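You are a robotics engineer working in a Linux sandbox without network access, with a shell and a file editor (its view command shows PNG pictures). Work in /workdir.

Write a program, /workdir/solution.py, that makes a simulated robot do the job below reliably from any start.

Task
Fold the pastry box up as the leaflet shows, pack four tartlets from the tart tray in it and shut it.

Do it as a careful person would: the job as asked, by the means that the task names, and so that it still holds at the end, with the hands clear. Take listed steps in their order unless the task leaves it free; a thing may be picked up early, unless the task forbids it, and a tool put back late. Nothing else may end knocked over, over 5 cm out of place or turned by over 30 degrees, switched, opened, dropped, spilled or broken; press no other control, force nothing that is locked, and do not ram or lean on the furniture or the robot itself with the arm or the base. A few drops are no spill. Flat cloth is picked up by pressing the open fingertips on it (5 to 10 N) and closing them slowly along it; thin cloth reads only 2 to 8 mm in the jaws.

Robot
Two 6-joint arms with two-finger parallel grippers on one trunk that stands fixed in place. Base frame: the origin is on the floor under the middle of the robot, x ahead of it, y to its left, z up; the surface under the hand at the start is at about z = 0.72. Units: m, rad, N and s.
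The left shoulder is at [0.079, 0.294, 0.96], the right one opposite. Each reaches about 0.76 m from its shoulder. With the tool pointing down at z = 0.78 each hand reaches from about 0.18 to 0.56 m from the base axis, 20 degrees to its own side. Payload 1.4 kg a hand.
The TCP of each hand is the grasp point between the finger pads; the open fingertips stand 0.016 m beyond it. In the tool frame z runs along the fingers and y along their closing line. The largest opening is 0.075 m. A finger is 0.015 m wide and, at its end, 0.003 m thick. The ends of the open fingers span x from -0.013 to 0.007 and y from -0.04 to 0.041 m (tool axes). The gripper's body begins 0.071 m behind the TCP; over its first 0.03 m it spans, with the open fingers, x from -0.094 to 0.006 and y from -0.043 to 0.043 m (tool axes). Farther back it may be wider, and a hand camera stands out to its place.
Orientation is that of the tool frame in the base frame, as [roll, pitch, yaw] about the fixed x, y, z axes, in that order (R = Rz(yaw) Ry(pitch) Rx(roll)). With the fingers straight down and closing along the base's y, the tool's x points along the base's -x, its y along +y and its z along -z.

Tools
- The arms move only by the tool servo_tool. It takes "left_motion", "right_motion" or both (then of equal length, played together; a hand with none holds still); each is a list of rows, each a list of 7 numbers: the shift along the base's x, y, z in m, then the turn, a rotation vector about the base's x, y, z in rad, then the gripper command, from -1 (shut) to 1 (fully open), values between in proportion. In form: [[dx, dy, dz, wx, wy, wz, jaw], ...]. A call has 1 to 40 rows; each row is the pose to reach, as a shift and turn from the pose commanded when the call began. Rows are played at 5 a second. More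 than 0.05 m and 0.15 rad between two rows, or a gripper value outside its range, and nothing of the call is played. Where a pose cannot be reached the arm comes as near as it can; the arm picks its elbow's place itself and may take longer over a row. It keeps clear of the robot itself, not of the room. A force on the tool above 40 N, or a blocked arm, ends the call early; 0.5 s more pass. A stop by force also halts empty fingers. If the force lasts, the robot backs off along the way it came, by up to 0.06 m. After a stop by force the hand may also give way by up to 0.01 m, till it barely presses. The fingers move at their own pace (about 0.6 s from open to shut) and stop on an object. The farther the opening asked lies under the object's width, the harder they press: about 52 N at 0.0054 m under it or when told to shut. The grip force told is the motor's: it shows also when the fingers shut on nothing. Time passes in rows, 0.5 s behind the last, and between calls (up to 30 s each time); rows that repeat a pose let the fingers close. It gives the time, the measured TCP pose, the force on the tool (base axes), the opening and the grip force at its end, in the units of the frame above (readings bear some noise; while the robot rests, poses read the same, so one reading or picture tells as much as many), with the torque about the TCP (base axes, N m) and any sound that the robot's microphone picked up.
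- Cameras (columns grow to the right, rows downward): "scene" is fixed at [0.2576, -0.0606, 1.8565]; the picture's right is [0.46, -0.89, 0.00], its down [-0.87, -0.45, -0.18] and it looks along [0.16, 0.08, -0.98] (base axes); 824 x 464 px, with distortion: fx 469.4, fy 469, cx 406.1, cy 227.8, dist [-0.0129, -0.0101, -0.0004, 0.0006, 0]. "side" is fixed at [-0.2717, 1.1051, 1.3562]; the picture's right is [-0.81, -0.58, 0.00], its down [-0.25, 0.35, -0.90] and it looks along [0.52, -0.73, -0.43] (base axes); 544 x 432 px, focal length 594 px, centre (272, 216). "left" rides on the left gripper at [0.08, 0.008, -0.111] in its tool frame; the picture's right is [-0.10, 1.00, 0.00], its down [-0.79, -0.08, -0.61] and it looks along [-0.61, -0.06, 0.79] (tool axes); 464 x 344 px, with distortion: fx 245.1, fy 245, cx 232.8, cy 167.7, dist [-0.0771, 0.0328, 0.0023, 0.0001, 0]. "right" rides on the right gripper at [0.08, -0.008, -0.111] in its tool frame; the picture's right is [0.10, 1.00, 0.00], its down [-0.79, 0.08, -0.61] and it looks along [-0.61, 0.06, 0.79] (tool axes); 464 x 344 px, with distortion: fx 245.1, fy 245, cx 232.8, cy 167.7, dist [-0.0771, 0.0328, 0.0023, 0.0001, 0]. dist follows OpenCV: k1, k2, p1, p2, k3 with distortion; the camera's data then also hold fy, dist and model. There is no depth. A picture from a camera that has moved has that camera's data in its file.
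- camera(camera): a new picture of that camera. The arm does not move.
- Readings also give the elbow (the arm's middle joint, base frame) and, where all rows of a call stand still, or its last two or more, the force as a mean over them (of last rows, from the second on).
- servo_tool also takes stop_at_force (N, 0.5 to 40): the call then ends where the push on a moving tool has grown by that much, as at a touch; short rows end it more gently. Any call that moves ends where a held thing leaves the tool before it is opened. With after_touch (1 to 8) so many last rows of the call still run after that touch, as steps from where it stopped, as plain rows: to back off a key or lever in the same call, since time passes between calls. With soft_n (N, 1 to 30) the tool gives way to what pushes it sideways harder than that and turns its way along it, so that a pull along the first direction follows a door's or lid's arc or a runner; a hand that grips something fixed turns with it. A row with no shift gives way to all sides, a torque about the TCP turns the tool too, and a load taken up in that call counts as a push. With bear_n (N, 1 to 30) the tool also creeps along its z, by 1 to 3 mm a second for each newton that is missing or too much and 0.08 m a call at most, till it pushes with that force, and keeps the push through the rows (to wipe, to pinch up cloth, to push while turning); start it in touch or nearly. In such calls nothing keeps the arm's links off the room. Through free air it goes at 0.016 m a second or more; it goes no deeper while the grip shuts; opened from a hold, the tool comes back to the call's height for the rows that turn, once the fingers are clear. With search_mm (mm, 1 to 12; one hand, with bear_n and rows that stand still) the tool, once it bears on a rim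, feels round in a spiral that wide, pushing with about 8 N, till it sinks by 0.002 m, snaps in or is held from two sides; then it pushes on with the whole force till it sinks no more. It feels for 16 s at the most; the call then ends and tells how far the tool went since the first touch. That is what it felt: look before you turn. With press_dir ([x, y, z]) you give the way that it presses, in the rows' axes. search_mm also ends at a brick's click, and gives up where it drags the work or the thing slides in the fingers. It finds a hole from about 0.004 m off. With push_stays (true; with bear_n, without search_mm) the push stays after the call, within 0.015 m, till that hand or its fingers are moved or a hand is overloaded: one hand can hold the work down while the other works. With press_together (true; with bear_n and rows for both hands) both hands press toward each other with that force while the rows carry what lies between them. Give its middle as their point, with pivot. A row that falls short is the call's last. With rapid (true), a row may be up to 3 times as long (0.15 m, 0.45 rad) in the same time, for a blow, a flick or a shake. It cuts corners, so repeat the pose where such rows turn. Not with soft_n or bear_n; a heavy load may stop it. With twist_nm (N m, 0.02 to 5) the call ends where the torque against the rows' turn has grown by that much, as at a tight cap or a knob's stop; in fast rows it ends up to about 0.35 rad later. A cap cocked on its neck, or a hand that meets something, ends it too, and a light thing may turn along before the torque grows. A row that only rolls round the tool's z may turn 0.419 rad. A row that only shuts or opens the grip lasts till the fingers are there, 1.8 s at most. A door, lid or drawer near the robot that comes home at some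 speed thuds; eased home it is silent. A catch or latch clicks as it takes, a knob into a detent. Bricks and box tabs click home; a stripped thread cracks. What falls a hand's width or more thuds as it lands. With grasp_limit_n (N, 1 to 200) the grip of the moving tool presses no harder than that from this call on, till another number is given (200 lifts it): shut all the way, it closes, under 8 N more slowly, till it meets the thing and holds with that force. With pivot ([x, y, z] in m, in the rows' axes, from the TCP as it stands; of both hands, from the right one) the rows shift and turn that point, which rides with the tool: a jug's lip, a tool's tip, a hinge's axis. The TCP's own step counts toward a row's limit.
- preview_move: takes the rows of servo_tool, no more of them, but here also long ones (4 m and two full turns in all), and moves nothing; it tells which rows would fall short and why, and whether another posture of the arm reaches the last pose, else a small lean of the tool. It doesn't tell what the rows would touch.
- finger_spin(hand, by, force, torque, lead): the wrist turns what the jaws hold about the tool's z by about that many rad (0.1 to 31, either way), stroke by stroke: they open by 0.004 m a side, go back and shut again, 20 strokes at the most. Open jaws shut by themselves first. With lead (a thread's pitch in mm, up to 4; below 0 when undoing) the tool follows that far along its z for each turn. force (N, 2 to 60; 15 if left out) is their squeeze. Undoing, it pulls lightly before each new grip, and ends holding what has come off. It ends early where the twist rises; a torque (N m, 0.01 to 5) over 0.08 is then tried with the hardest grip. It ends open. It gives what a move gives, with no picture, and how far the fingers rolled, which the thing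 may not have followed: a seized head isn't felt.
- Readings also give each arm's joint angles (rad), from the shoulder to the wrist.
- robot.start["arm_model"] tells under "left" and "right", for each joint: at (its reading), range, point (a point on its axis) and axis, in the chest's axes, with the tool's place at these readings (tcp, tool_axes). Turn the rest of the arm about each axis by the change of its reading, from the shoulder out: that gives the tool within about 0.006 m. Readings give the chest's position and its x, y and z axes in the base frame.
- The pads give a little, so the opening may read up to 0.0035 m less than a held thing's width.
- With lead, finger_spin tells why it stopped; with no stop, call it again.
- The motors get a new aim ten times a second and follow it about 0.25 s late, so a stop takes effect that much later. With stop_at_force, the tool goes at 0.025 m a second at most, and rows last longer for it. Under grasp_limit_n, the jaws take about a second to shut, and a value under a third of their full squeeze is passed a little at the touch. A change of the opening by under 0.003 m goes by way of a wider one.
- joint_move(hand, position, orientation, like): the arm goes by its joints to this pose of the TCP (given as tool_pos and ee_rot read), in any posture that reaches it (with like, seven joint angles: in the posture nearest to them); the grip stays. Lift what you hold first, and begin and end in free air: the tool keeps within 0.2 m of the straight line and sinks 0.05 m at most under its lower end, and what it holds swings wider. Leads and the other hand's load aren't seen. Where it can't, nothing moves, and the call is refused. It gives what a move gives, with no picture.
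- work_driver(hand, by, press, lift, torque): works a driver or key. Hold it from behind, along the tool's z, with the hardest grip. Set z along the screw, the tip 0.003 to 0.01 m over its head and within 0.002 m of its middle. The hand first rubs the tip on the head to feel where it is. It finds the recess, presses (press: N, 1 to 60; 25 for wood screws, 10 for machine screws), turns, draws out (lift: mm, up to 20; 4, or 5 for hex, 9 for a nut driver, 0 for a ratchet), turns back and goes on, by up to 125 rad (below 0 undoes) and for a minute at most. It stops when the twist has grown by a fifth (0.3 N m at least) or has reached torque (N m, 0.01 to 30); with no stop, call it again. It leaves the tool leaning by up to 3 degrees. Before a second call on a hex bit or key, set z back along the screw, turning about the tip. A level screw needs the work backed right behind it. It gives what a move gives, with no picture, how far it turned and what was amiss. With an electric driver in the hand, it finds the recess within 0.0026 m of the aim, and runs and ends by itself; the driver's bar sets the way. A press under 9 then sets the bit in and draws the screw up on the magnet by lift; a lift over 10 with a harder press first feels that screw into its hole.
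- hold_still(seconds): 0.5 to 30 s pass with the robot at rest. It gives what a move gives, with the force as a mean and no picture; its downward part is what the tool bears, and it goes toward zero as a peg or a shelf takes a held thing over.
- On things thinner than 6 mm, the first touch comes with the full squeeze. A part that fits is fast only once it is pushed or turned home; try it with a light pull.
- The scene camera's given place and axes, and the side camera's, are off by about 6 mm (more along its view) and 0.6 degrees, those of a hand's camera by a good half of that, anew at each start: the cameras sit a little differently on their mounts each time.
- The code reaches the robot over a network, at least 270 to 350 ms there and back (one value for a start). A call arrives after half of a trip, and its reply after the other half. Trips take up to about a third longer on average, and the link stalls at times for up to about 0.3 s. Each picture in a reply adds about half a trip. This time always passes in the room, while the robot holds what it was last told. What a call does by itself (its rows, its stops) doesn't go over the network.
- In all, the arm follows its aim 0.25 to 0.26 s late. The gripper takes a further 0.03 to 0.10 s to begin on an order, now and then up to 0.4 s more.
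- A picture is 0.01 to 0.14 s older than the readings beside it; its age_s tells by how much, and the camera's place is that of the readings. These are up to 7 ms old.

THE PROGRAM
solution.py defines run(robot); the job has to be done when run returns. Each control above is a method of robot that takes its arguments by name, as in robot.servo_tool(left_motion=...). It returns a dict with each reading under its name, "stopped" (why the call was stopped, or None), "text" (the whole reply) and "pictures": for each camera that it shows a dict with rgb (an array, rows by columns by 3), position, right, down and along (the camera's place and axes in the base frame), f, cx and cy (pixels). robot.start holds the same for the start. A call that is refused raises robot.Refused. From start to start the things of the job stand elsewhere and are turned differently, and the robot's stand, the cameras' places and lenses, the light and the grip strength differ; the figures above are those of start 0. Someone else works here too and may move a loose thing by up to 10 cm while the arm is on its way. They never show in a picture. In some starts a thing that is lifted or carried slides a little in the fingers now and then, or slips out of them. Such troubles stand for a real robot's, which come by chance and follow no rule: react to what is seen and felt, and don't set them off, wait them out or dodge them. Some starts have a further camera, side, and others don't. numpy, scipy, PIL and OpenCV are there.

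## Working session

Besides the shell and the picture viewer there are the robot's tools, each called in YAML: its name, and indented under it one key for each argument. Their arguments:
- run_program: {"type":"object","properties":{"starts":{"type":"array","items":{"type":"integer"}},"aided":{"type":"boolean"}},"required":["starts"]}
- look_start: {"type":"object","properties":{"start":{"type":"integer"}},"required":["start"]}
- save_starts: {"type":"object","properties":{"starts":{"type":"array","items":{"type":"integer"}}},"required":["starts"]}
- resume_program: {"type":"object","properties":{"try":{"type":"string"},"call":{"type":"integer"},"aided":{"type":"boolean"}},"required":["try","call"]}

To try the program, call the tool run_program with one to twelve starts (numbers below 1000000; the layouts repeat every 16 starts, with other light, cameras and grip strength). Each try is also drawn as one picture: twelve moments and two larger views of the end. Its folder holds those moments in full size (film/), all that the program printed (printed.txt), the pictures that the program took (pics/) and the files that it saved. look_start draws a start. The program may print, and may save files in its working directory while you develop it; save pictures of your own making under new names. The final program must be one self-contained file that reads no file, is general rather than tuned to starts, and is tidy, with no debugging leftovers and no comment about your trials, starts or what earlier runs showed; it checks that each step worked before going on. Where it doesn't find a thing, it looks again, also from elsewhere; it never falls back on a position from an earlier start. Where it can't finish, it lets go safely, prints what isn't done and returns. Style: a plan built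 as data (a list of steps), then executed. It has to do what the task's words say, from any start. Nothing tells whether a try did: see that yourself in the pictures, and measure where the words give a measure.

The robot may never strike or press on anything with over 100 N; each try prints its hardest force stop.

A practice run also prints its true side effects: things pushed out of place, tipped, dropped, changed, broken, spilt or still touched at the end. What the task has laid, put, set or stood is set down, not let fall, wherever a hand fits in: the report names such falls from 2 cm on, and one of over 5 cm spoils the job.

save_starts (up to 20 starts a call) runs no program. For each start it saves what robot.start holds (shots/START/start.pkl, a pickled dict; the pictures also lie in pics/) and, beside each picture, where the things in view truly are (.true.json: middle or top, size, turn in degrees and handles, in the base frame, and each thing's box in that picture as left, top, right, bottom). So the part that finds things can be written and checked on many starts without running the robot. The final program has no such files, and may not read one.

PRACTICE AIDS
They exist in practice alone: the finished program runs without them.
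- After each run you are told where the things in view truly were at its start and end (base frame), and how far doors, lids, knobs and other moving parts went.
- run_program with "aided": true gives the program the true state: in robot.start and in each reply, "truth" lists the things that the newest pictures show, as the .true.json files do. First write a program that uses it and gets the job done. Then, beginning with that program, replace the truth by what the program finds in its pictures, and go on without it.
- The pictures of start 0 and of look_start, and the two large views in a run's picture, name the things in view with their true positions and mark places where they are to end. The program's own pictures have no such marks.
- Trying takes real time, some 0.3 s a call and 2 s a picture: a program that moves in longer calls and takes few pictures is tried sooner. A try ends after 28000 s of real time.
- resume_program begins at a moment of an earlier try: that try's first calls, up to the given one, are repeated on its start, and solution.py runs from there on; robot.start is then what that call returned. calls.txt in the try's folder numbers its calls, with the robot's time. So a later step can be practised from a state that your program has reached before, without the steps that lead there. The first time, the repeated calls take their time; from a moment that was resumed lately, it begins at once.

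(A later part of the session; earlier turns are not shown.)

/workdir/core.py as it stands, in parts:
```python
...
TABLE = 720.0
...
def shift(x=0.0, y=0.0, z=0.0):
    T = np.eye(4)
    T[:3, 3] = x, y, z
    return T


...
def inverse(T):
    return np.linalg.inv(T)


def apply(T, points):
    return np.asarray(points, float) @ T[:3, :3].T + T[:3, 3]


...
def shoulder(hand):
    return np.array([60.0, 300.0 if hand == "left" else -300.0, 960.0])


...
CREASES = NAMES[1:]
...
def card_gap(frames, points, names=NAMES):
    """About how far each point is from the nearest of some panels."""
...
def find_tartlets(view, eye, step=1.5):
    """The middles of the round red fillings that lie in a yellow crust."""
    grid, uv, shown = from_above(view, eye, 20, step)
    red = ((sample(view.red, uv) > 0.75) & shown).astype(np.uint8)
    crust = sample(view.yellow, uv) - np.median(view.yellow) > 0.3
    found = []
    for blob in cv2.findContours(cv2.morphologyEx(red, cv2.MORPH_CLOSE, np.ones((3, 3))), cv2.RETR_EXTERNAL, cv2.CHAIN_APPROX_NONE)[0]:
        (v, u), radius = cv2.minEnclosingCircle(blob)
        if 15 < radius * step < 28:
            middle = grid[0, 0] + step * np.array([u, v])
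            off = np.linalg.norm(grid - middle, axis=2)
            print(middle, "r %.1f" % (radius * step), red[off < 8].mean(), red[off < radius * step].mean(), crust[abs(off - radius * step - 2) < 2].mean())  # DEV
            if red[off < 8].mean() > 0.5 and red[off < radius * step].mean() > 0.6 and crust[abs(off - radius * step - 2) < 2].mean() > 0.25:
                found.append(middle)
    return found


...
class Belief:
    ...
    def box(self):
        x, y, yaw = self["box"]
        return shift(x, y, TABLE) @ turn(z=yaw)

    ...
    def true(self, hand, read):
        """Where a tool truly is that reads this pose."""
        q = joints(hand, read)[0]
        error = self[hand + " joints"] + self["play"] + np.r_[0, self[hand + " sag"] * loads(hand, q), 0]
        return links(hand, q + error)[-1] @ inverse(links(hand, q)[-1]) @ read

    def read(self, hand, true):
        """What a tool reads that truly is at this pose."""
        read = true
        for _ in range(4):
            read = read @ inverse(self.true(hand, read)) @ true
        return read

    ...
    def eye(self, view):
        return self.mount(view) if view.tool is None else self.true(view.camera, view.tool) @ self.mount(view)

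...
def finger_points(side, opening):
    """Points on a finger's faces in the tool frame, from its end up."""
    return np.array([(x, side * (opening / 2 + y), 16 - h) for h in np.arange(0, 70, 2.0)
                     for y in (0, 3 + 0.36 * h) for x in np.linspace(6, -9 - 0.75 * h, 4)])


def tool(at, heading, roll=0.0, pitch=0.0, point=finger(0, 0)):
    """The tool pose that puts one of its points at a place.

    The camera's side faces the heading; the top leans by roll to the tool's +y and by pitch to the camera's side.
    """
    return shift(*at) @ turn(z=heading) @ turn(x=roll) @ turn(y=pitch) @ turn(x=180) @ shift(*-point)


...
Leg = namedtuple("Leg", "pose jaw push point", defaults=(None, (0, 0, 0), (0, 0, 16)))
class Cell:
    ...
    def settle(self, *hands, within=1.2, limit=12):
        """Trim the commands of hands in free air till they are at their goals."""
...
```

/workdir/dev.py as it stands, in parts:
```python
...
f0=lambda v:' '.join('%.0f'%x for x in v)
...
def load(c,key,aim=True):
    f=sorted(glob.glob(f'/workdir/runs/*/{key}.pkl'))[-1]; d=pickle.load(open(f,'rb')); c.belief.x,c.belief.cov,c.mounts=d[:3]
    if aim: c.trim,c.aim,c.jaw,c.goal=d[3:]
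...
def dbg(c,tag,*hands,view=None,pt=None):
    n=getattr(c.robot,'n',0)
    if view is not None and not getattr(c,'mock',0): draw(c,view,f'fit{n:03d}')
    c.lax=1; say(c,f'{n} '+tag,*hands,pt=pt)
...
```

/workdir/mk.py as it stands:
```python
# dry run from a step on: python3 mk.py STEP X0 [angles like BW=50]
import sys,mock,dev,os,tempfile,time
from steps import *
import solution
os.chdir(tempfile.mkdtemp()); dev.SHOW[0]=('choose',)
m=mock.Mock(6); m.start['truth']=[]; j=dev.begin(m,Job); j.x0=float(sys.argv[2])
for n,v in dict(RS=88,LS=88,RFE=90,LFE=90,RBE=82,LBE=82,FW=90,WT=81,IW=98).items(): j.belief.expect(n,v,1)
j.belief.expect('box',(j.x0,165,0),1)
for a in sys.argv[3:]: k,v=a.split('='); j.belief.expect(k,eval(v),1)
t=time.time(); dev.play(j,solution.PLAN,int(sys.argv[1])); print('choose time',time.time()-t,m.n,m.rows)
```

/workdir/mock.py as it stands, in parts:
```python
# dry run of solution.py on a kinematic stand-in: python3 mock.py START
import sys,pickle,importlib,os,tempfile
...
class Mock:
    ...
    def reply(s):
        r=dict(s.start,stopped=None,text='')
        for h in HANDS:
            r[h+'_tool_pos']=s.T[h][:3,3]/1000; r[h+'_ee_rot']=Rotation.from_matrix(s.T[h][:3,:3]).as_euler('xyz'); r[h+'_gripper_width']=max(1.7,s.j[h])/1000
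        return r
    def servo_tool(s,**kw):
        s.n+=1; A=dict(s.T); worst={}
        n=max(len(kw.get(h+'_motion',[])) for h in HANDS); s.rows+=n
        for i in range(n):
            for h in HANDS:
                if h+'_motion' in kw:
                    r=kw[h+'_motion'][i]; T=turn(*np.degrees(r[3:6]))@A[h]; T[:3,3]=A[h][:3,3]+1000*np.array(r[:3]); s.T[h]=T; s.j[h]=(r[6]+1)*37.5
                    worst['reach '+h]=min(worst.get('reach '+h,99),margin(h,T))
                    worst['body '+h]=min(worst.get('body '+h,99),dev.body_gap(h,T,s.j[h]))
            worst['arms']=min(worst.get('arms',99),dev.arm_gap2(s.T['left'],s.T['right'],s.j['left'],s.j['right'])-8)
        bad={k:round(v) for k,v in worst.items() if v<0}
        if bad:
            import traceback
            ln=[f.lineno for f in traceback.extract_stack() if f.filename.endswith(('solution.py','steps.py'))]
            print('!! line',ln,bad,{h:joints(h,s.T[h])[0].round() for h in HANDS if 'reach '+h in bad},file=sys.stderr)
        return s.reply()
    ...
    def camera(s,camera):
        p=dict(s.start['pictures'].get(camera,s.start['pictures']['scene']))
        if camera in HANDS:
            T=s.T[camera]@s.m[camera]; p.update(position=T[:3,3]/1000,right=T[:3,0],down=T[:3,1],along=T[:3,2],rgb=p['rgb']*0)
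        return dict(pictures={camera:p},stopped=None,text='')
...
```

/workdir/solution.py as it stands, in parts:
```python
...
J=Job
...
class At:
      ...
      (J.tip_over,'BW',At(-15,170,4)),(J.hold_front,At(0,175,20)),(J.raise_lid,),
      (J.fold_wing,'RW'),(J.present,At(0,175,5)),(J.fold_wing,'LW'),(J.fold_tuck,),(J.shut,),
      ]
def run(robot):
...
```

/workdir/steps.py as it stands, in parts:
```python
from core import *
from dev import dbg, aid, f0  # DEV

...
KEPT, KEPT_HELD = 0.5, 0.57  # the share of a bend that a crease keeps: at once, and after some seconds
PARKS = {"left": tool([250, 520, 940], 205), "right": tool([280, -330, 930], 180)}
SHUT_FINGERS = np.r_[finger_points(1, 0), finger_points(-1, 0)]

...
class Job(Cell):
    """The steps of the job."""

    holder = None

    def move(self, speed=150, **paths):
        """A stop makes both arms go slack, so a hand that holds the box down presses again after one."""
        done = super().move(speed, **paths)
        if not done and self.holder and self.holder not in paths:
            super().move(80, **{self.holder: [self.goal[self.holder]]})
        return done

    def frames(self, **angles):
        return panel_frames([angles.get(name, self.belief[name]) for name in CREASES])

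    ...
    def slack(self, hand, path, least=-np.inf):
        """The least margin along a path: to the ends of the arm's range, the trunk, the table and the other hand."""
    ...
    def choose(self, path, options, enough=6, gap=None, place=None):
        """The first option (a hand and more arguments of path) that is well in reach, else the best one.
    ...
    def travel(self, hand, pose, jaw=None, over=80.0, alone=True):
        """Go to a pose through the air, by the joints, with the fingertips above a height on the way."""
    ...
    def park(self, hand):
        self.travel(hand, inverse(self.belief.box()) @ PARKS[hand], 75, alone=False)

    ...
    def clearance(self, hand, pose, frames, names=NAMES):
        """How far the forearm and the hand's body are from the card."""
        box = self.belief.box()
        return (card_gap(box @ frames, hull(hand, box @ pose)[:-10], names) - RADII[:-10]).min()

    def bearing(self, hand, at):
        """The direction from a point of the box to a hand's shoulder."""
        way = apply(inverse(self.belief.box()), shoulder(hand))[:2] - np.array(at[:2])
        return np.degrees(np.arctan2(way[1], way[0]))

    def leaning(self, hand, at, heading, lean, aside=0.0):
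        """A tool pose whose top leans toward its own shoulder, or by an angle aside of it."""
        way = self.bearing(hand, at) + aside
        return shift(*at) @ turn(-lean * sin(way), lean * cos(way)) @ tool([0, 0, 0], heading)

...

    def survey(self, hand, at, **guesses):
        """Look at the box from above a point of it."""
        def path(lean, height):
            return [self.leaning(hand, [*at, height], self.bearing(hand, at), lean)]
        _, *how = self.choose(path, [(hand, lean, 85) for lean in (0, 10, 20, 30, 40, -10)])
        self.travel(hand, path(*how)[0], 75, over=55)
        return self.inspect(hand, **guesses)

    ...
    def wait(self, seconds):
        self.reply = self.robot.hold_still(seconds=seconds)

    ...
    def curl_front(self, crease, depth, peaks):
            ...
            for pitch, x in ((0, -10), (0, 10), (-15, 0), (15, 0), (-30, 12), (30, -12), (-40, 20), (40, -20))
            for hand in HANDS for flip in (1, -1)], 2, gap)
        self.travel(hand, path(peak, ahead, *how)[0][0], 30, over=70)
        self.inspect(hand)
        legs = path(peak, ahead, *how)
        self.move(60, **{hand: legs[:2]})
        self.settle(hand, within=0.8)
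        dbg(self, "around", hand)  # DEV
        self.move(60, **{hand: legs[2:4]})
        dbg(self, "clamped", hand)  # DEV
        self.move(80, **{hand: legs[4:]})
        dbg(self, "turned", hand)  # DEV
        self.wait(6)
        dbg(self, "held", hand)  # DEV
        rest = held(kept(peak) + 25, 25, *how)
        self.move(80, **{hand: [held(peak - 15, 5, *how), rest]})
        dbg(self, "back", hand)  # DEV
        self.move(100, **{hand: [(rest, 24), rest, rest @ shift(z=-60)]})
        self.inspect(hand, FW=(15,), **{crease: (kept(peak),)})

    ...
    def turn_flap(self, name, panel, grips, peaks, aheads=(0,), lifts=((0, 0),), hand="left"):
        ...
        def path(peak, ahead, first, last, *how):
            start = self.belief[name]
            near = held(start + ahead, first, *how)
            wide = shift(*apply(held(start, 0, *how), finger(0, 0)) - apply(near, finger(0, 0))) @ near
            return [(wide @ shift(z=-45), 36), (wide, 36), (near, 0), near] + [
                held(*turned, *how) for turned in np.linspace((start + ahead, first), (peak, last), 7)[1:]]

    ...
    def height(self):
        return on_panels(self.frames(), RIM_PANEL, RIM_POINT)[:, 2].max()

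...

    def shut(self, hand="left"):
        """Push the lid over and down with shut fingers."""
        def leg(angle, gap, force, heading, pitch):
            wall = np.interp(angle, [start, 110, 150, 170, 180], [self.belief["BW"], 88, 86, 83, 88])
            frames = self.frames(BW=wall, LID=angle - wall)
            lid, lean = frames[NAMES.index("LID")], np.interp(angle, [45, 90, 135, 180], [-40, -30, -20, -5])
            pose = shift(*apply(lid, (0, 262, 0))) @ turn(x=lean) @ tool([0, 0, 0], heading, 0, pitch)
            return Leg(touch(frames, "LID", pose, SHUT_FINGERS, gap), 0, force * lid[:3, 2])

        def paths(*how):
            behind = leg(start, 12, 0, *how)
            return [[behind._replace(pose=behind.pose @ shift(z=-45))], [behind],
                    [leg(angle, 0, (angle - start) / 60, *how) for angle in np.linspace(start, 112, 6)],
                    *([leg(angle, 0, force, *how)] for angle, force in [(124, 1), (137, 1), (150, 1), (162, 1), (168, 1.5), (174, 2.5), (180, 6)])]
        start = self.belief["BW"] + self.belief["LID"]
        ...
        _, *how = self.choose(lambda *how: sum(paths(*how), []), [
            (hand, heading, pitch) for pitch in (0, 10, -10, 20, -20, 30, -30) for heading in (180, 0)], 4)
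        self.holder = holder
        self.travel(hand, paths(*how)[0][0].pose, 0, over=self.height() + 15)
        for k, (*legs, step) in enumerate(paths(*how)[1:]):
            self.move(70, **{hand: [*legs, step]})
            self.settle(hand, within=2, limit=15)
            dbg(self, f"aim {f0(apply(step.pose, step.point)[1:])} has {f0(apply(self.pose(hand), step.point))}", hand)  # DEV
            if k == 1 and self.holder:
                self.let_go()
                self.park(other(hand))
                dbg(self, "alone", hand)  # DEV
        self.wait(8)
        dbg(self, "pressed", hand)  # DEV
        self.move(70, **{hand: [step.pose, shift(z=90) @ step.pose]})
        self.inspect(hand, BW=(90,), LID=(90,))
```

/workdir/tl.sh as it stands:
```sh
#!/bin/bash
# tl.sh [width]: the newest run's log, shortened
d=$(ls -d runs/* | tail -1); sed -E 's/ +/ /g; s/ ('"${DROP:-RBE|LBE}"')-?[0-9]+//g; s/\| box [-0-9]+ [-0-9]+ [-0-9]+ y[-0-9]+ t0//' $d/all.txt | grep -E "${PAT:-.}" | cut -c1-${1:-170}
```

```bash
cd /workdir; DROP='RS|LS|RFE|LFE|RBE|LBE' ./tl.sh 150
```

```text
resumed 071_start7/state_0197.pkl 0.0006
choose left 180 30 -74 slack 20
199 see 0.83 d0.8  FW20 WT65 IW1 
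200 pinned | l -1.2 42.7 -0.7 F 1 1 27 w0.0 g40  FW20 WT65 
== step 18 hold ['left', 26] call 201 t487  FW20 WT65 
choose right 180 10 slack 11
203 see 0.83 d1.1  FW20 WT65 IW1 
205 aim -126 7 has 0 -126 8 | r -1.3 -102.6 29.0 F -1 -0 1 w62.3  FW20 WT65 IW1 
209 aim -108 23 has 1 -108 22 | r -0.9 -84.3 42.7 F 3 -3 -0 w62.5  FW43 WT65 IW1 
214 aim -91 31 has 0 -89 33 | r -1.5 -65.7 54.1 F -1 -4 -2 w62.3 g2  FW82 WT62 IW1 
217 aim -91 31 has -1 -89 31 | r -2.6 -74.8 43.3 F 0 -1 1 w38.7  FW84 WT62 IW6 
220 aim -91 31 has -1 -92 32 | r -2.9 -76.5 37.9 F 1 1 7 w33.3 g3  FW83 WT76 IW10 
224 aim -91 30 has -2 -92 25 | r -4.0 -77.2 26.2 F -4 -3 6 w30.3  FW87 WT98 IW20 
225 press 7 has -2 -92 13 | r -3.1 -78.1 12.3 F 3 1 7 w20.9 g13  FW89 WT98 IW58 
226 press 10 has -2 -89 2 | r -3.3 -75.3 1.4 F 1 1 6 w27.9  FW88 WT98 IW52 
227 squeezed | r -2.9 -83.3 3.1 F 2 1 -0 w8.3 g52  FW90 WT72 IW109 
228 opened | r -2.2 -84.2 5.3 F -1 -1 -1 w28.3  FW90 WT70 IW108 
229 press 13 has -3 -98 2 | r -4.4 -83.9 1.3 F 0 -1 8 w28.2  FW90 WT70 IW108 
230 squeezed | r -2.3 -84.0 3.3 F 0 -0 -1 w8.7 g30  FW90 WT69 IW111 
231 opened | r -1.7 -83.7 4.9 F 1 -0 1 w27.7  FW90 WT70 IW108 
232 press 16 has -2 -98 2 | r -3.8 -84.0 1.5 F 1 1 10 w27.5  FW90 WT70 IW108 
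233 squeezed | r -2.1 -83.2 3.4 F 1 1 -0 w8.8 g28  FW90 WT70 IW110 
234 opened | r -1.7 -83.8 4.1 F -0 -0 0 w27.6  FW89 WT78 IW100 
235 press 19 has -3 -98 1 | r -4.1 -84.0 0.6 F -1 -3 11 w27.4  FW89 WT80 IW99 
 !! 236 heard: click, click
236 squeezed | r -2.3 -83.5 3.1 F -0 -0 -0 w8.8 g52  FW90 WT82 IW99 heard: click, click
237 opened | r -1.7 -83.8 3.1 F 1 1 -0 w27.7  FW89 WT82 IW97 
238 press 22 has -3 -99 1 | r -4.2 -84.6 0.3 F -2 -3 12 w27.5  FW89 WT82 IW97 
239 squeezed | r -2.4 -83.9 3.4 F 1 0 -1 w8.5 g50  FW89 WT82 IW98 
240 opened | r -2.4 -83.7 3.4 F 2 1 -1 w27.6  FW89 WT82 IW96 
242 see 0.99 d0.7  FW89 WT82 IW96 
== step 19 lock_front ['right'] call 243 t568  FW89 WT82 IW96 
== step 20 let_go [] call 245 t573  FW89 WT82 IW96 
== step 21 locked [] call 246 t575  FW89 WT82 IW96 
choose left 72 RS 1 0 0 slack 7
249 see 0.99 d2.3  FW89 WT82 IW96 RW1 
250 clamped | l 82.0 2.0 15.7 F -2 -0 1 w2.1 g52  FW89 WT82 IW96 RW1 
253 tipped | l 85.1 73.3 86.4 F 0 -0 6 w2.1 g52 | box 4 60 84 y-1 t71 FW89 WT82 IW96 BW71 RW1 
254 back | l 84.0 0.9 16.2 F -3 2 2 w2.1 g52  FW89 WT82 IW96 BW31 RW1 
256 see 0.83 d1.5  FW89 WT82 IW96 BW31 RW1 
== step 22 tip_over ['BW'] call 257 t606  FW89 WT82 IW96 BW31 RW1 
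choose right -25 -15 1 slack 10
260 see 0.95 d0.2  FW89 WT82 IW96 BW31 
264 clamped | r -22.2 -82.9 28.7 F 0 0 -0 w9.1 g22  FW89 WT82 IW97 BW31 
271 holding | r -21.3 -83.7 26.6 F 5 4 8 w9.0 g22  FW90 WT84 IW97 BW31 
== step 23 hold_front [] call 272 t633  FW90 WT84 IW97 BW31 
choose left 100 15 0 0 30 296 90 -1 slack 4
274 see 0.93 d0.3  FW90 WT84 IW97 RW1 
277 clamped | l 34.7 234.5 146.6 F -0 1 -0 w1.9 g52  FW90 WT84 IW97 LID2 RW1 
278 turned | l 32.6 56.4 207.8 F -1 4 -2 w1.9 g52 | box 1 1 3 y1 t1 FW90 WT84 IW97 LID9 RW1 TUCK-2 
280 held | l 33.4 52.7 208.4 F 0 1 -0 w1.9 g52 | box 1 0 3 y-0 t1 FW91 WT84 IW97 LID10 RW1 TUCK-2 
281 back | l 33.7 206.3 171.2 F -4 -2 -1 w1.9 g52  FW90 WT84 IW97 LID2 RW1 TUCK-2 
 no truth for BW
283 see 0.98 d0.6 BW 43~0  FW90 WT84 IW97 RW1 
== step 24 raise_lid [] call 284 t666  FW90 WT84 IW97 RW1 
choose left 112 0 10 20 98 259 90 -1 slack 4
286 see 0.98 d1.2  FW90 WT84 IW97 RW1 
291 clamped | l 100.3 189.2 135.5 F 1 0 0 w2.1 g52  FW90 WT84 IW97 
292 turned | l 70.4 147.0 162.2 F 4 0 -0 w1.9 g51 | box 3 1 3 y0 t1 FW91 WT84 IW97 RW110 
294 held | l 68.9 145.2 164.3 F 2 1 -1 w1.7 g52 | box 3 1 4 y0 t1 FW91 WT84 IW96 RW112 
295 back | l 86.8 196.2 135.1 F -1 -2 -0 w1.7 g52 | box 3 1 3 y0 t1 FW90 WT84 IW96 LID-2 RW66 
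297 see 0.87 d1.5  FW89 WT84 IW96 LID-1 RW64 
choose left 150 15 0 0 98 259 45 1 slack 4
299 see 0.61 d2.0  FW90 WT84 IW96 LID-1 RW64 
302 clamped | l 83.5 204.2 128.3 F 2 -0 -0 w1.9 g52  FW90 WT84 IW96 RW79 
303 turned | l 61.1 211.6 120.7 F 3 -1 1 w1.9 g52  FW90 WT84 IW96 RW148 TUCK-2 
306 held | l 60.0 210.3 125.2 F 2 -0 -0 w1.9 g52 | box 3 1 4 y-0 t1 FW91 WT84 IW96 LID-1 RW150 TUCK-4 
307 back | l 77.0 201.9 133.5 F -2 -0 -1 w1.9 g52 | box 2 1 3 y-0 t1 FW90 WT84 IW96 LID-2 RW91 TUCK-1 
309 see 0.65 d1.9  FW89 WT84 IW96 LID-2 RW90 TUCK-1 
== step 25 fold_wing ['RW'] call 310 t734  FW89 WT84 IW96 LID-2 RW90 TUCK-1 
316 holding | r -20.0 -83.6 25.9 F 4 3 9 w9.1 g22  FW90 WT84 IW96 LID-1 RW90 TUCK-1 
== step 26 present [] call 317 t743  FW90 WT84 IW96 LID-1 RW90 TUCK-1 
choose left 135 15 0 0 -98 259 135 -1 slack 1
319 see 0.98 d0.4  FW90 WT84 IW96 LID-1 TUCK-1 
323 clamped | l -95.2 215.0 117.1 F -1 -0 -0 w2.1 g52  FW90 WT84 IW96 LID-1 LW14 TUCK-1 
324 turned | l -59.2 207.9 125.1 F -3 -2 -1 w1.9 g52  FW90 WT84 IW96 RW90 LW132 TUCK-1 
327 held | l -61.4 209.1 125.0 F 0 -2 -2 w1.9 g52  FW90 WT84 IW96 RW90 LW134 TUCK-1 
328 back | l -82.5 205.0 129.7 F 3 -1 -0 w1.9 g52 | box -0 -1 2 y1 t1 FW90 WT84 IW96 LID-1 LW80 TUCK-1 
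330 see 0.99 d1.2  FW90 WT84 IW96 LID-1 LW78 TUCK-1 
choose left 150 15 20 25 -98 259 105 1 slack 4
332 see 0.96 d1.8  FW90 WT84 IW96 LID-1 LW78 TUCK-1 
337 clamped | l -73.5 155.2 159.5 F -1 0 -0 w0.1 g37  FW90 WT84 IW96 LID-1 LW78 TUCK-1 
338 turned | l -53.5 149.3 162.3 F 1 1 -0 w0.1 g37  FW90 WT84 IW96 LID-1 RW90 LW78 TUCK-1 
340 held | l -55.3 151.3 162.2 F -0 -1 -1 w0.1 g38  FW90 WT85 IW96 LID-1 RW90 LW78 TUCK-1 
342 back | l -75.1 200.1 132.4 F 1 -1 1 w0.1 g38  FW91 WT85 IW96 LID-1 RW90 LW78 TUCK-1 
345 see 0.78 d1.8  FW90 WT85 IW96 LID-1 RW90 LW65 TUCK-1 
choose left 146 15 20 25 -98 259 120 1 slack 3
347 see 0.85 d1.8  FW91 WT85 IW96 LID-1 LW65 TUCK-1 
351 clamped | l -79.3 153.1 159.6 F 1 0 1 w0.2 g38  FW91 WT85 IW96 LID-1 LW65 TUCK-1 
352 turned | l -54.6 148.2 162.6 F -4 -0 -1 w0.2 g38  FW91 WT85 IW96 LID-1 RW90 LW65 TUCK-1 
354 held | l -55.8 149.7 162.0 F 1 -0 -0 w0.2 g38  FW91 WT85 IW96 LID-1 RW90 LW65 TUCK-1 
355 back | l -79.6 204.8 128.1 F -2 -3 -1 w0.2 g38  FW91 WT85 IW96 LID-1 RW90 LW65 TUCK-1 
357 see 0.99 d1.4  FW90 WT85 IW96 LID-2 LW63 TUCK-1 
== step 27 fold_wing ['LW'] call 358 t848  FW90 WT85 IW96 LID-2 LW63 TUCK-1 
choose left 150 0 15 -15 0 299 110 -1 slack 4
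360 see 0.89 d0.4  FW90 WT85 IW96 LID-2 LW63 TUCK-1 
365 clamped | l 3.7 216.3 169.0 F 1 1 -0 w2.1 g52  FW91 WT85 IW96 RW90 LW63 
366 turned | l 6.8 254.7 81.7 F -1 -4 0 w2.1 g51  FW90 WT85 IW96 LID-1 RW90 LW63 TUCK148 
370 held | l 2.9 255.3 81.6 F -0 -1 1 w1.9 g52  FW90 WT85 IW96 LID-2 RW90 LW63 TUCK149 
371 back | l 1.6 236.4 137.3 F 0 -1 -1 w1.9 g52  FW90 WT85 IW96 RW90 LW63 TUCK89 
373 see 0.82 d0.6  FW90 WT85 IW96 RW90 LW63 TUCK88 
== step 28 fold_tuck [] call 374 t888  FW90 WT85 IW96 RW90 LW63 TUCK88 
choose left 180 10 slack 15
378 aim 241 97 has 0 240 96 | l 0.3 240.4 96.4 F -2 -2 -0 w0.2 g36  FW90 WT85 IW96 RW89 LW63 TUCK88 
380 aim 40 168 has 0 39 168 | l 0.4 39.0 167.6 F 0 1 0 w0.2 g35  FW91 WT85 IW96 LID18 RW89 LW63 TUCK88 
382 alone | l 0.2 38.7 167.5 F 1 0 0 w0.2 g36  BW43 LID5 RW89 LW63 TUCK88 
384 aim 14 156 has -0 15 154 | l -0.0 14.7 154.4 F 2 -0 1 w0.2 g36  BW38 LID4 RW89 LW63 TUCK89 
386 aim -10 135 has -0 -10 134 | l -0.5 -10.4 133.7 F 1 -0 -0 w0.2 g36  WT84 BW37 LID4 RW89 LW63 TUCK89 
388 aim -29 110 has 1 -29 110 | l 0.7 -29.3 110.1 F -1 0 1 w0.2 g36  WT84 BW36 LID4 RW89 LW63 TUCK89 
389 aim -41 83 has -0 -40 84 | l -0.1 -40.2 83.8 F -0 1 1 w0.2 g36  WT84 BW36 LID4 RW89 LW63 TUCK89 
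390 aim -44 69 has 1 -44 70 | l 0.8 -43.6 69.9 F 0 0 1 w0.2 g36  WT84 BW35 LID4 RW89 LW63 TUCK89 
392 aim -48 55 has 1 -47 54 | l 0.7 -47.4 54.1 F -0 1 -0 w0.2 g36  WT84 BW35 LID3 RW89 LW63 TUCK89 
395 aim -51 41 has 1 -51 42 | l 0.7 -51.0 41.6 F -2 1 -0 w0.2 g36  WT84 BW36 LID4 RW89 LW63 TUCK89 
396 pressed | l 0.8 -51.8 41.7 F -0 1 -0 w0.2 g36  WT84 BW36 LID4 RW89 LW63 TUCK89 
398 see 0.00 d0.1  WT84 BW36 LID4 RW89 LW63 TUCK89 
== step 29 shut [] call 399 t940  WT84 BW36 LID4 RW89 LW63 TUCK89 
```

```bash
cd /workdir; python3 - <<'E'
import json,glob,numpy as np
for n in range(16):
    T={}
    for f in glob.glob(f'shots/{n}/pics/*.true.json'):
        for t in json.load(open(f))['things']:
            T[(t['name'],tuple(t.get('centre',t.get('top',[0]))))]=t
    s=[]
    for (name,c),t in T.items():
        if 'pastry' in name or name=='tartlet': continue
        s.append(f"{name[:12]} {[round(1000*x) for x in c]} {[round(1000*x) for x in t.get('size',[])]} {t.get('yaw',0):.0f}")
    print(n,'; '.join(s).replace(', ',','))
for t in T.values():
    if t['name']=='tartlet': print(t); break
E
```

```text
0 pump valve [320,-407,730] [23,23,20] -90
1 tart tray [434,-89,724] [100,320,9] -73; hopper lid [310,-357,736] [96,96,32] -90
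2 pump valve [320,-457,730] [23,23,20] -90; seal ring [395,-532,724] [46,46,8] -90; seal ring [395,-457,724] [46,46,8] -90; pump barrel [480,-457,755] [47,47,70] -90; push bar [302,-700,732] [150,22,24] -90; hopper lid [410,-357,736] [96,96,32] -90; piston [555,-532,769] [33,33,98] -90; jam filler b [459,-700,753] [200,233,67] -90
3 tart tray [555,-290,724] [100,320,9] -117; hopper lid [460,-507,736] [96,96,32] -90
4 
5 
6 tart tray [536,-120,724] [100,320,9] -98; hopper lid [460,-407,736] [96,96,32] -90
7 tart tray [410,-312,724] [100,320,9] 75; hopper lid [360,-507,736] [96,96,32] -90
8 tart tray [519,-117,724] [100,320,9] -100; hopper lid [460,-407,736] [96,96,32] -90
9 tart tray [579,-227,724] [100,320,9] 103
10 pump valve [370,-507,730] [23,23,20] -90
11 tart tray [392,-296,724] [100,320,9] 132; hopper lid [360,-507,736] [96,96,32] -90
12 tart tray [508,-129,724] [100,320,9] -97; hopper lid [410,-407,736] [96,96,32] -90
13 
14 pump valve [370,-457,730] [23,23,20] -90; seal ring [445,-457,724] [46,46,8] -90; seal ring [445,-532,724] [46,46,8] -90; pump barrel [530,-457,755] [47,47,70] -90; hopper lid [460,-357,736] [96,96,32] -90
15 tart tray [500,-262,724] [100,320,9] -100; hopper lid [460,-507,736] [96,96,32] -90
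{'name': 'tartlet', 'centre': [0.537, -0.273, 0.733], 'size': [0.054, 0.054, 0.018], 'yaw': -54.0, 'tilt': 0, 'foot_top_z': [0.724, 0.742], 'box': [83, 207, 105, 226]}
```

```bash
cd /workdir; python3 - <<'E'
s=open('steps.py').read()
s=s.replace('''            return [(wide @ shift(z=-45), 36), (wide, 36), (near, 0), near] + [
                held(*turned''','''            return [(wide @ shift(z=-45), 36), (wide, 36), (wide, 0), wide, near] + [
                held(*turned''')
s=s.replace('''        self.move(60, **{hand: legs[2:4]})
        dbg(self, "clamped", hand)  # DEV
        self.move(80, **{hand: legs[4:]})
        dbg(self, "turned", hand)  # DEV
        self.settle(hand, within=2)''','''        self.move(60, **{hand: [legs[2]] * 2 + legs[3:4]})
        dbg(self, "clamped", hand)  # DEV
        self.move(80, **{hand: legs[4:]})
        dbg(self, "turned", hand)  # DEV
        self.settle(hand, within=2)''')
i=s.index('    def shut(self, hand=')
s=s[:i]+'''    def tartlets(self, camera):
        """The tartlets that a camera sees, in the box frame."""
        view = self.view(camera)
        keepview(self, view)  # DEV
        return [apply(inverse(self.belief.box()), [*at, TABLE])[:2] for at in find_tartlets(view, self.belief.eye(view))]

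    def pack(self, hand="right"):
        """Take the farthest tartlet from the tray and set it down in a free corner of the box."""
        def held(at, height, tilt, turned):
            return tool([*at, height], self.bearing(hand, at) + turned, 0, tilt, PADS)

        def room(pose, opening, others):
            points = apply(pose, np.r_[finger_points(1, opening), finger_points(-1, opening)])
            return min(card_gap(self.frames(), points, CREASES).min(), self.clearance(hand, pose, self.frames()), *(
                np.maximum(np.linalg.norm(points[:, :2] - at, axis=1) - 27, points[:, 2] - 22).min() for at in others))

        def best(at, tilt, opening, others):
            def merit(turned):
                poses = [held(at, height, tilt, turned) for height in (20, 66)]
                return min(self.slack(hand, poses), room(poses[0], opening, others), 6) - abs(turned) / 100
            return max((merit(turned), turned) for turned in range(-90, 91, 15) if abs(turned * tilt) <= 1200)
        self.park(hand)
        seen = self.tartlets("scene")
        home = apply(inverse(self.belief.box()), shoulder(hand))[:2]
        packed = [at for at in seen if abs(at).max() < 85]
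        *others, at = sorted((at for at in seen if abs(at).max() >= 85), key=lambda at: np.linalg.norm(at - home))
        slot = max((slot for slot in SLOTS if all(np.linalg.norm(slot - at) > 33 for at in packed)), key=lambda at: np.linalg.norm(at - home))
        ways = [(tilt, best(at, tilt, 74, others), best(slot, tilt, 64, packed)) for tilt in range(0, 41, 5)]
        tilt, (_, pick), (_, put) = max(ways, key=lambda way: min(way[1][0], way[2][0]) - way[0] / 50)
        print("choose", f0(at), f0(slot), tilt, pick, put, [f"{min(w[1][0], w[2][0]):.0f}" for w in ways])  # DEV
        self.travel(hand, held(at, 66, tilt, pick), 75, over=self.height() * 0 + 70)
        for _ in range(2):
            near = min(self.tartlets(hand), key=lambda found: np.linalg.norm(found - at), default=at)
            dbg(self, f"tart {f0(near)} was {f0(at)} true {true_tart(self, near)}", hand, pt=PADS)  # DEV
            at, moved = near, np.linalg.norm(near - at)
            if moved < 12:
                break
            self.move(**{hand: [held(at, 66, tilt, pick)] * 2})
        self.move(100, **{hand: [held(at, 42, tilt, pick)]})
        self.settle(hand)
        self.move(50, **{hand: [held(at, 20, tilt, pick)] * 2})
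        dbg(self, "around", hand)  # DEV
        self.move(50, **{hand: [(held(at, 20, tilt, pick), 0)] * 8}, grasp_limit_n=6)
        dbg(self, f"gripped {true_tart(self, at)}", hand)  # DEV
        self.move(100, **{hand: [held(at, 66, tilt, pick), held(slot, 66, tilt, put)]})
        self.settle(hand)
        dbg(self, f"over {true_tart(self, slot)}", hand)  # DEV
        down = held(slot, 19, tilt, put)
        self.move(50, **{hand: [down, Leg(down, None, (0, 0, -1)), Leg(down, None, (0, 0, -1))]})
        self.settle(hand)
        dbg(self, f"down {true_tart(self, slot)}", hand)  # DEV
        self.move(50, **{hand: [(down, 64)] * 4 + [held(slot, 75, tilt, put)]})
        dbg(self, f"left {true_tart(self, slot)}", hand)  # DEV
        self.tartlets(hand)  # DEV

'''+s[i:]
s=s.replace('''SHUT_FINGERS = np.r_''','''PADS = np.array([-3.0, 0.0, 6.0])
SLOTS = np.array([(x, y) for x in (-33, 33) for y in (-29, 37)])
SHUT_FINGERS = np.r_''')
s=s.replace("from dev import dbg, aid, f0  # DEV","from dev import dbg, aid, f0, keepview, true_tart  # DEV")
s=s.replace("np.linspace(start, 112, 6)","np.linspace(start, 118, 6)").replace("[(124, 1), (137, 1), (150, 1)","[(128, 1), (139, 1), (150, 1)")
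s=s.replace("[45, 90, 135, 180], [-40, -30, -20, -5]","[45, 120, 150, 180], [-40, -35, -20, -5]")
s=s.replace('''            if k == 1 and self.holder:
''','''            if k == 1 and self.holder:
                self.wait(10)
''')
open('steps.py','w').write(s)
s=open('core.py').read()
s=s.replace('''            print(middle, "r %.1f" % (radius * step), red[off < 8].mean(), red[off < radius * step].mean(), crust[abs(off - radius * step - 2) < 2].mean())  # DEV
''','').replace("< 2].mean() > 0.25:","< 2].mean() > 0.12:")
open('core.py','w').write(s)
s=open('dev.py').read()
s+='''
def keepview(c,view):
    if not c.mock: pickle.dump(dict(camera=view.camera,pic=c.reply['pictures'][view.camera],tool=view.tool,belief=c.belief,truth=c.reply.get('truth'),jaw=dict(c.jaw)),open(f'tview{c.robot.n:03d}.pkl','wb'))
def true_tart(c,at):
    T=[(apply(inverse(c.belief.box()),1000*np.array(t['centre'])),t['tilt']) for t in c.reply.get('truth') or [] if t['name']=='tartlet']
    if not T: return '-'
    p,t=min(T,key=lambda p:np.linalg.norm(p[0][:2]-at)); return f0(p)+f' t{t}'
'''
open('dev.py','w').write(s)
s=open('solution.py').read()
s=s.replace("(J.fold_tuck,),(J.shut,),","(J.fold_tuck,),\n      (J.present,At(0,80,0)),(J.let_go,),(J.park,'left'),(J.pack,),(J.pack,),(J.pack,),(J.pack,),(J.hold_front,At(0,150,0)),(J.shut,),")
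open('solution.py','w').write(s)
E
sed -i "s/rgb=p\['rgb'\]\*0/rgb=p['rgb']*0+1/" mock.py; sed -i 's/mock.Mock(6)/mock.Mock(int(os.environ.get("L",7)))/' mk.py; python3 mk.py 31 385 BW=43 RW=90 LW=90 TUCK=90 'box=(385,80,0)'
```

```text
choose 149 -407 33 37 30 0 0 ['-20', '-20', '-17', '-7', '3', '6', '6', '6', '6']
choose 149 -407 33 37 30 0 0 ['-20', '-20', '-17', '-7', '3', '6', '6', '6', '6']
choose 149 -407 33 37 30 0 0 ['-20', '-20', '-17', '-7', '3', '6', '6', '6', '6']
choose 149 -407 33 37 30 0 0 ['-20', '-20', '-17', '-7', '3', '6', '6', '6', '6']
choose right 0 -15 1 slack 14
choose left 180 10 slack 14
choose time 16.526464700698853 61 472
```

resume_program:
  try: "runs/076_start7"
  call: 317
  aided: true

```text
start 7: the program crashed; ended at 1005 s after 122 calls; force stops 0; side effects: none; picture: runs/077_start7/film.png
truly, at the start (base frame, m): pastry box middle [0.352, -0.018, 0.721], turned -15.0 degrees; tartlet middle [0.374, -0.299, 0.733], turned 121.0 degrees; pastry box inside top [0.352, -0.016, 0.723], turned -15.0 degrees; tartlet middle [0.521, -0.337, 0.733], turned 75.0 degrees; tartlet middle [0.299, -0.287, 0.733], turned 144.0 degrees; tartlet middle [0.446, -0.326, 0.733], turned 98.0 degrees; pastry box left side middle [0.255, 0.008, 0.721], turned to 0.0 degrees (shut 90.0, open 0.0); pastry box left front ear middle [0.227, -0.094, 0.721], turned to 0.0 degrees (shut 90.0, open 0.0); tart tray middle [0.41, -0.312, 0.724], turned 75.0 degrees; pastry box front wall middle [0.324, -0.12, 0.721], turned to -0.0 degrees (shut 90.0, open 0.0); hopper lid middle [0.36, -0.507, 0.736], turned -90.0 degrees; pastry box wall top middle [0.318, -0.141, 0.721], turned to 0.0 degrees (shut 90.0, open 0.0);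 pastry box inner wall middle [0.313, -0.161, 0.721], turned to 0.0 degrees (shut 90.0, open 0.0); pastry box left back ear middle [0.283, 0.109, 0.721], turned to 0.0 degrees (shut 90.0, open 0.0); pastry box back wall middle [0.379, 0.084, 0.721], turned to -0.0 degrees (shut 90.0, open 0.0); pastry box right side middle [0.448, -0.044, 0.721], turned to 0.0 degrees (shut 90.0, open 0.0)
truly, at the end (base frame, m): pastry box middle [0.374, 0.073, 0.721], turned -1.0 degrees; tartlet middle [0.422, 0.119, 0.732], turned 115.0 degrees; pastry box inside top [0.374, 0.074, 0.723], turned -1.0 degrees; tartlet middle [0.355, 0.118, 0.732], turned 118.0 degrees; tartlet middle [0.418, 0.052, 0.732], turned -83.0 degrees; tartlet middle [0.446, -0.326, 0.733], turned 98.0 degrees; tart tray middle [0.41, -0.312, 0.724], turned 75.0 degrees; pastry box lid flap middle [0.379, 0.337, 0.814], turned to 89.6 degrees (shut 90.0, open 0.0); dishcloth middle [0.315, 0.652, 0.725]; hopper lid middle [0.36, -0.507, 0.736], turned -90.0 degrees; pastry box left lid wing middle [0.299, 0.267, 0.782], turned to 86.2 degrees (shut 90.0, open 0.0); pastry box lid middle [0.377, 0.268, 0.769], turned to -0.6 degrees (shut 90.0, open 0.0); pump valve middle [0.27, -0.607, 0.73], turned -90.0 degrees; seal ring middle [0.345, -0.607, 0.724], turned -90.0 degrees; pastry box right lid wing middle [0.454, 0.264, 0.782], turned to 89.5 degrees (shut 90.0, open 0.0); pump barrel middle [0.43, -0.607, 0.755], turned -90.0 degrees
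truly, parts that move: pastry box left side turns from 90 (shut) to 0 (open) degrees: 0 at the start, 0 to 91.7 on the way, 88.5 at the end; pastry box left front ear turns from 90 (shut) to 0 (open) degrees: 0 at the start, 0 to 98.4 on the way, 89.4 at the end; pastry box front wall turns from 90 (shut) to 0 (open) degrees: -0 at the start, -0 to 90.7 on the way, 89.2 at the end; pastry box wall top turns from 90 (shut) to 0 (open) degrees: 0 at the start, 0 to 98 on the way, 84.5 at the end; pastry box inner wall turns from 90 (shut) to 0 (open) degrees: 0 at the start, 0 to 110.7 on the way, 94.3 at the end; pastry box left back ear turns from 90 (shut) to 0 (open) degrees: 0 at the start, 0 to 82.1 on the way, 82 at the end; pastry box back wall turns from 90 (shut) to 0 (open) degrees: -0 at the start, -0 to 71.4 on the way, 23.8 at the end; pastry box right side turns from 90 (shut) to 0 (open) degrees: 0 at the start, 0 to 90.3 on the way, 88.8 at the end
Traceback (most recent call last):
  File "solution.py", line 37, in run
    play(begin(robot,Job),PLAN)
    ~~~~^^^^^^^^^^^^^^^^^^^^^^^
  File "/workdir/dev.py", line 140, in play
    f,*a=plan[job.step]; a=[x(job) if type(x).__name__=='At' else x for x in a]; f(job,*a); job.step+=1
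                                                                                 ~^^^^^^^^
  File "/workdir/steps.py", line 644, in pack
    *others, at = sorted((at for at in seen if abs(at).max() >= 85), key=lambda at: np.linalg.norm(at - home))
    ^^^^^^^^^^^
ValueError: not enough values to unpack (expected at least 1, got 0)
```

```bash
cd /workdir; DROP='RS|LS|RFE|LFE|RBE|LBE|FW|WT|IW' ./tl.sh 150
```

```text
resumed 076_start7/state_0317.pkl 0.0007
choose left 135 15 0 0 -98 259 135 -1 slack 1
319 see 0.98 d0.7  LID-1 TUCK-1 
322 clamped | l -97.1 217.9 114.2 F -1 1 2 w2.0 g52  LW13 TUCK-1 
323 turned | l -60.0 207.9 125.5 F -3 -2 -0 w1.6 g52  LID-1 LW132 TUCK-1 
327 held | l -62.1 208.8 125.4 F 2 0 0 w1.6 g52  LW134 TUCK-1 
328 back | l -84.6 204.4 130.2 F 3 0 -0 w1.6 g52  LW79 TUCK-1 
330 see 0.81 d1.2  LW79 TUCK-1 
choose left 150 15 10 20 -98 259 105 1 slack 4
332 see 0.73 d2.2  LW79 TUCK-1 
335 clamped | l -80.2 198.4 132.2 F -0 -2 0 w1.7 g52  LW89 TUCK-1 
336 turned | l -63.0 160.7 157.0 F -1 -0 -0 w1.7 g52  LID1 LW142 TUCK-1 
340 held | l -57.7 156.1 159.3 F 1 0 -0 w1.7 g52  LID1 LW145 TUCK-1 
342 back | l -76.8 194.9 137.1 F -0 2 2 w1.6 g52  LW90 TUCK-1 
345 see 0.73 d1.8  LW87 TUCK-1 
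== step 27 fold_wing ['LW'] call 346 t818  LW87 TUCK-1 
choose left 150 0 0 -30 0 299 110 -1 slack 4
348 see 0.82 d0.4  LW86 TUCK-1 
353 clamped | l 1.9 248.2 142.4 F -0 -0 0 w2.2 g52  RW90 LW86 TUCK-1 
354 turned | l 5.0 269.0 44.4 F -0 -3 2 w2.2 g52  LID-1 RW90 LW86 TUCK149 
357 held | l 2.8 268.9 44.6 F -0 0 1 w2.0 g52  LID-1 RW90 LW86 TUCK150 
358 back | l 0.6 230.8 143.7 F -0 -0 -0 w2.0 g52  LID1 RW90 LW86 TUCK90 
360 see 0.25 d0.3  LW86 TUCK90 
== step 28 fold_tuck [] call 361 t858  LW86 TUCK90 
367 holding | r -24.7 -77.2 25.4 F -3 -1 10 w9.3 g23  LW86 TUCK90 
== step 29 present [] call 368 t868  LW86 TUCK90 
== step 30 let_go [] call 370 t872  LW86 TUCK90 
== step 31 park ['left'] call 372 t877  BW24 
choose 148 -408 33 37 25 0 -15 ['-20', '-20', '-17', '-6', '4', '6', '6', '6', '6']
376 tart 136 -422 was 148 -408 true 136 -417 13 t0 | r 149.2 -408.5 68.4 F 1 0 1 w74.4  LW86 TUCK90 
378 tart 136 -424 was 136 -422 true 136 -417 13 t0 | r 133.6 -420.0 59.4 F 1 -0 -1 w74.4  LW86 TUCK90 
383 around | r 137.5 -423.9 11.7 F -1 1 1 w74.4  LW86 TUCK90 
384 gripped 137 -418 13 t0 | r 137.4 -423.5 10.3 F 0 -0 1 w51.8 g4  LW86 TUCK90 
386 over 36 39 57 t1 | r 34.3 38.2 55.5 F -2 -2 0 w51.8 g5  BW24 RW90 
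390 down 36 39 12 t0 | r 34.9 38.2 9.4 F -0 -0 4 w51.8 g5  BW24 RW90 
391 left 36 39 12 t0 | r 34.2 37.7 52.6 F -2 -1 -0 w63.7  BW24 RW90 
== step 32 pack [] call 393 t916  BW24 RW90 
choose -76 -357 -33 37 20 30 -30 ['0', '1', '3', '6', '6', '6', '1', '-2', '-4']
397 tart -4 -387 was -76 -357 true -11 -379 13 t0 | r -75.0 -358.2 67.2 F 0 -0 2 w72.4  LW86 TUCK90 
399 tart -7 -385 was -4 -387 true -11 -379 13 t0 | r -3.5 -387.5 65.9 F 0 0 0 w72.4  LW86 TUCK90 
404 around | r -5.5 -384.5 11.5 F -1 -0 0 w72.4  TUCK90 
405 gripped -10 -379 13 t0 | r -6.3 -384.8 10.6 F 1 1 1 w52.3 g7  TUCK90 
408 over -31 38 57 t1 | r -32.0 37.5 54.7 F 0 -0 0 w52.3 g7  BW24 
412 down -31 38 12 t1 | r -32.0 38.3 9.2 F 0 1 3 w52.3 g7  BW24 
413 left -31 38 12 t0 | r -35.0 33.0 53.0 F 1 2 -1 w64.5  BW24 
== step 33 pack [] call 415 t958  BW24 
choose -76 -357 33 -29 5 0 90 ['4', '5', '4', '3', '2', '3', '1', '-2', '-4']
419 tart -82 -371 was -76 -357 true -86 -367 13 t0 | r -74.7 -356.9 68.0 F -0 -0 2 w75.1  LW86 TUCK90 
421 tart -82 -373 was -82 -371 true -86 -367 13 t0 | r -85.2 -371.5 63.8 F -2 0 0 w75.1  LW86 TUCK90 
425 around | r -82.2 -372.0 10.3 F -1 -1 1 w75.1  LW86 TUCK90 
426 gripped -87 -367 13 t0 | r -82.8 -372.0 9.6 F 1 -0 0 w51.8 g6  LW86 TUCK90 
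430 over 33 -28 60 t1 | r 34.1 -32.1 55.2 F -4 -4 -0 w51.8 g5  BW24 RW90 
434 down 32 -29 12 t1 | r 33.8 -31.1 8.4 F 1 2 2 w51.8 g5  BW24 RW90 
435 left 33 -28 12 t0 | r 35.6 -29.2 60.5 F -3 -4 0 w63.7  BW24 RW90 
== step 34 pack [] call 437 t999  BW24 
```

```bash
cd /workdir; python3 - <<'E'
s=open('steps.py').read()
i=s.index('    def pack(self, hand=')
s=s[:i]+'''    def count_tartlets(self, hand="right"):
        """Find the tartlets that are in the box and those that are not; a hand looks for any that the scene hides."""
        def add(found):
            known.extend([at for at in found if all(np.linalg.norm(at - old) > 40 for old in known)])
        self.park(hand)
        known = self.tartlets("scene")
        for spot in [self.belief["box"][:2], *self.tray, *SEARCH]:
            at = apply(inverse(self.belief.box()), [*spot, TABLE])[:2]
            if len(known) < 4 and all(np.linalg.norm(at - old) > 30 for old in known):
                self.hover(hand, at, 120)
                add(self.tartlets(hand))
        self.packed, self.loose = ([at for at in known if (abs(at).max() < 85) == inside] for inside in (True, False))
        self.tray = [apply(self.belief.box(), [*at, 0])[:2] for at in self.loose]
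        print("tartlets", [f0(a) for a in self.packed], [f0(a) for a in self.loose])  # DEV

'''+s[i:]
s=s.replace('''        self.park(hand)
        seen = self.tartlets("scene")
        home = apply(inverse(self.belief.box()), shoulder(hand))[:2]
        packed = [at for at in seen if abs(at).max() < 85]
        *others, at = sorted((at for at in seen if abs(at).max() >= 85), key=lambda at: np.linalg.norm(at - home))
''','''        self.count_tartlets()
        home, packed = apply(inverse(self.belief.box()), shoulder(hand))[:2], self.packed
        *others, at = sorted(self.loose, key=lambda at: np.linalg.norm(at - home))
''')
s=s.replace("over=self.height() * 0 + 70","over=70")
s=s.replace('''    def survey(self, hand, at, **guesses):
        """Look at the box from above a point of it."""
        def path(lean, height):
            return [self.leaning(hand, [*at, height], self.bearing(hand, at), lean)]
        _, *how = self.choose(path, [(hand, lean, 85) for lean in (0, 10, 20, 30, 40, -10)])
        self.travel(hand, path(*how)[0], 75, over=55)
''','''    def hover(self, hand, at, height):
        """Bring a hand's camera over a point."""
        def path(lean):
            return [self.leaning(hand, [*at, height], self.bearing(hand, at), lean) @ shift(z=-max(0, lean - 20) * 3)]
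        _, lean = self.choose(path, [(hand, lean) for lean in (0, 10, 20, 30, 40, -10, -20)])
        self.travel(hand, path(lean)[0], 75, over=height - 30)

    def survey(self, hand, at, **guesses):
        """Look at the box from above a point of it."""
        self.hover(hand, at, 85)
''')
s=s.replace('''    holder = None
''','''    holder = None
    tray = ()
''',1)
s=s.replace('''SHUT_FINGERS = np.r_''','''SEARCH = [(370, -300), (560, -260), (560, -80), (370, -100)]
SHUT_FINGERS = np.r_''')
s=s.replace('''"right": tool([280, -330, 930], 180)}''','''"right": tool([250, -520, 940], 155)}''')
open('steps.py','w').write(s)
E
python3 mk.py 35 385 BW=43 RW=90 LW=90 TUCK=90 'box=(385,80,0)'
```

```text
choose 149 -407 33 37 30 0 0 ['-20', '-20', '-17', '-7', '3', '6', '6', '6', '6']
choose right 0 -15 1 slack 14
choose left 180 10 slack 14
choose time 5.5690696239471436 34 222
```

resume_program:
  try: "runs/076_start7"
  call: 317
  aided: true

```text
start 7: the program ran to its end; ended at 1103 s after 155 calls; force stops 0; side effects: tart box lid is still touched; picture: runs/078_start7/film.png
truly, at the start (base frame, m): pastry box middle [0.352, -0.018, 0.721], turned -15.0 degrees; tartlet middle [0.374, -0.299, 0.733], turned 121.0 degrees; pastry box inside top [0.352, -0.016, 0.723], turned -15.0 degrees; tartlet middle [0.521, -0.337, 0.733], turned 75.0 degrees; tartlet middle [0.299, -0.287, 0.733], turned 144.0 degrees; tartlet middle [0.446, -0.326, 0.733], turned 98.0 degrees; pastry box left side middle [0.255, 0.008, 0.721], turned to 0.0 degrees (shut 90.0, open 0.0); pastry box left front ear middle [0.227, -0.094, 0.721], turned to 0.0 degrees (shut 90.0, open 0.0); tart tray middle [0.41, -0.312, 0.724], turned 75.0 degrees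; pastry box front wall middle [0.324, -0.12, 0.721], turned to -0.0 degrees (shut 90.0, open 0.0); hopper lid middle [0.36, -0.507, 0.736], turned -90.0 degrees; pastry box wall top middle [0.318, -0.141, 0.721], turned to 0.0 degrees (shut 90.0, open 0.0); pastry box inner wall middle [0.313, -0.161, 0.721], turned to 0.0 degrees (shut 90.0, open 0.0); pastry box left back ear middle [0.283, 0.109, 0.721], turned to 0.0 degrees (shut 90.0, open 0.0); pastry box back wall middle [0.379, 0.084, 0.721], turned to -0.0 degrees (shut 90.0, open 0.0); pastry box right side middle [0.448, -0.044, 0.721], turned to 0.0 degrees (shut 90.0, open 0.0)
truly, at the end (base frame, m): pastry box middle [0.381, 0.135, 0.721], turned 1.0 degrees; tartlet middle [0.425, 0.191, 0.732], turned 116.0 degrees; tartlet middle [0.357, 0.193, 0.732], turned 127.0 degrees; tartlet middle [0.426, 0.128, 0.732], turned -102.0 degrees; tartlet middle [0.36, 0.127, 0.732], turned -166.0 degrees; pastry box lid flap middle [0.383, 0.073, 0.817], turned to 90.5 degrees (shut 90.0, open 0.0); pastry box lid middle [0.381, 0.152, 0.794], turned to 69.0 degrees (shut 90.0, open 0.0); pastry box wall top middle [0.383, 0.052, 0.758], turned to 94.8 degrees (shut 90.0, open 0.0); pastry box inner wall middle [0.383, 0.056, 0.74], turned to 84.1 degrees (shut 90.0, open 0.0); pastry box left lid wing middle [0.303, 0.142, 0.783], turned to 86.6 degrees (shut 90.0, open 0.0); pastry box front wall middle [0.383, 0.049, 0.74], turned to 89.2 degrees (shut 90.0, open 0.0); pastry box right side middle [0.463, 0.137, 0.74], turned to 89.4 degrees (shut 90.0, open 0.0); pastry box left side middle [0.3, 0.134, 0.74], turned to 89.4 degrees (shut 90.0, open 0.0); pastry box back wall middle [0.379, 0.224, 0.74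], turned to 84.9 degrees (shut 90.0, open 0.0); pastry box left back ear middle [0.319, 0.218, 0.74], turned to 89.0 degrees (shut 90.0, open 0.0); pump valve middle [0.27, -0.607, 0.73], turned -90.0 degrees
truly, parts that move: pastry box left side turns from 90 (shut) to 0 (open) degrees: 0 at the start, 0 to 89.4 on the way, 89.4 at the end; pastry box left front ear turns from 90 (shut) to 0 (open) degrees: 0 at the start, 0 to 90 on the way, 89.4 at the end; pastry box front wall turns from 90 (shut) to 0 (open) degrees: -0 at the start, -0 to 90.7 on the way, 89.2 at the end; pastry box wall top turns from 90 (shut) to 0 (open) degrees: 0 at the start, 0 to 94.8 on the way, 94.8 at the end; pastry box inner wall turns from 90 (shut) to 0 (open) degrees: 0 at the start, 0 to 96.3 on the way, 84.1 at the end; pastry box left back ear turns from 90 (shut) to 0 (open) degrees: 0 at the start, 0 to 90.1 on the way, 89 at the end; pastry box back wall turns from 90 (shut) to 0 (open) degrees: -0 at the start, -0 to 90.7 on the way, 84.9 at the end; pastry box right side turns from 90 (shut) to 0 (open) degrees: 0 at the start, 0 to 89.9 on the way, 89.4 at the end
```

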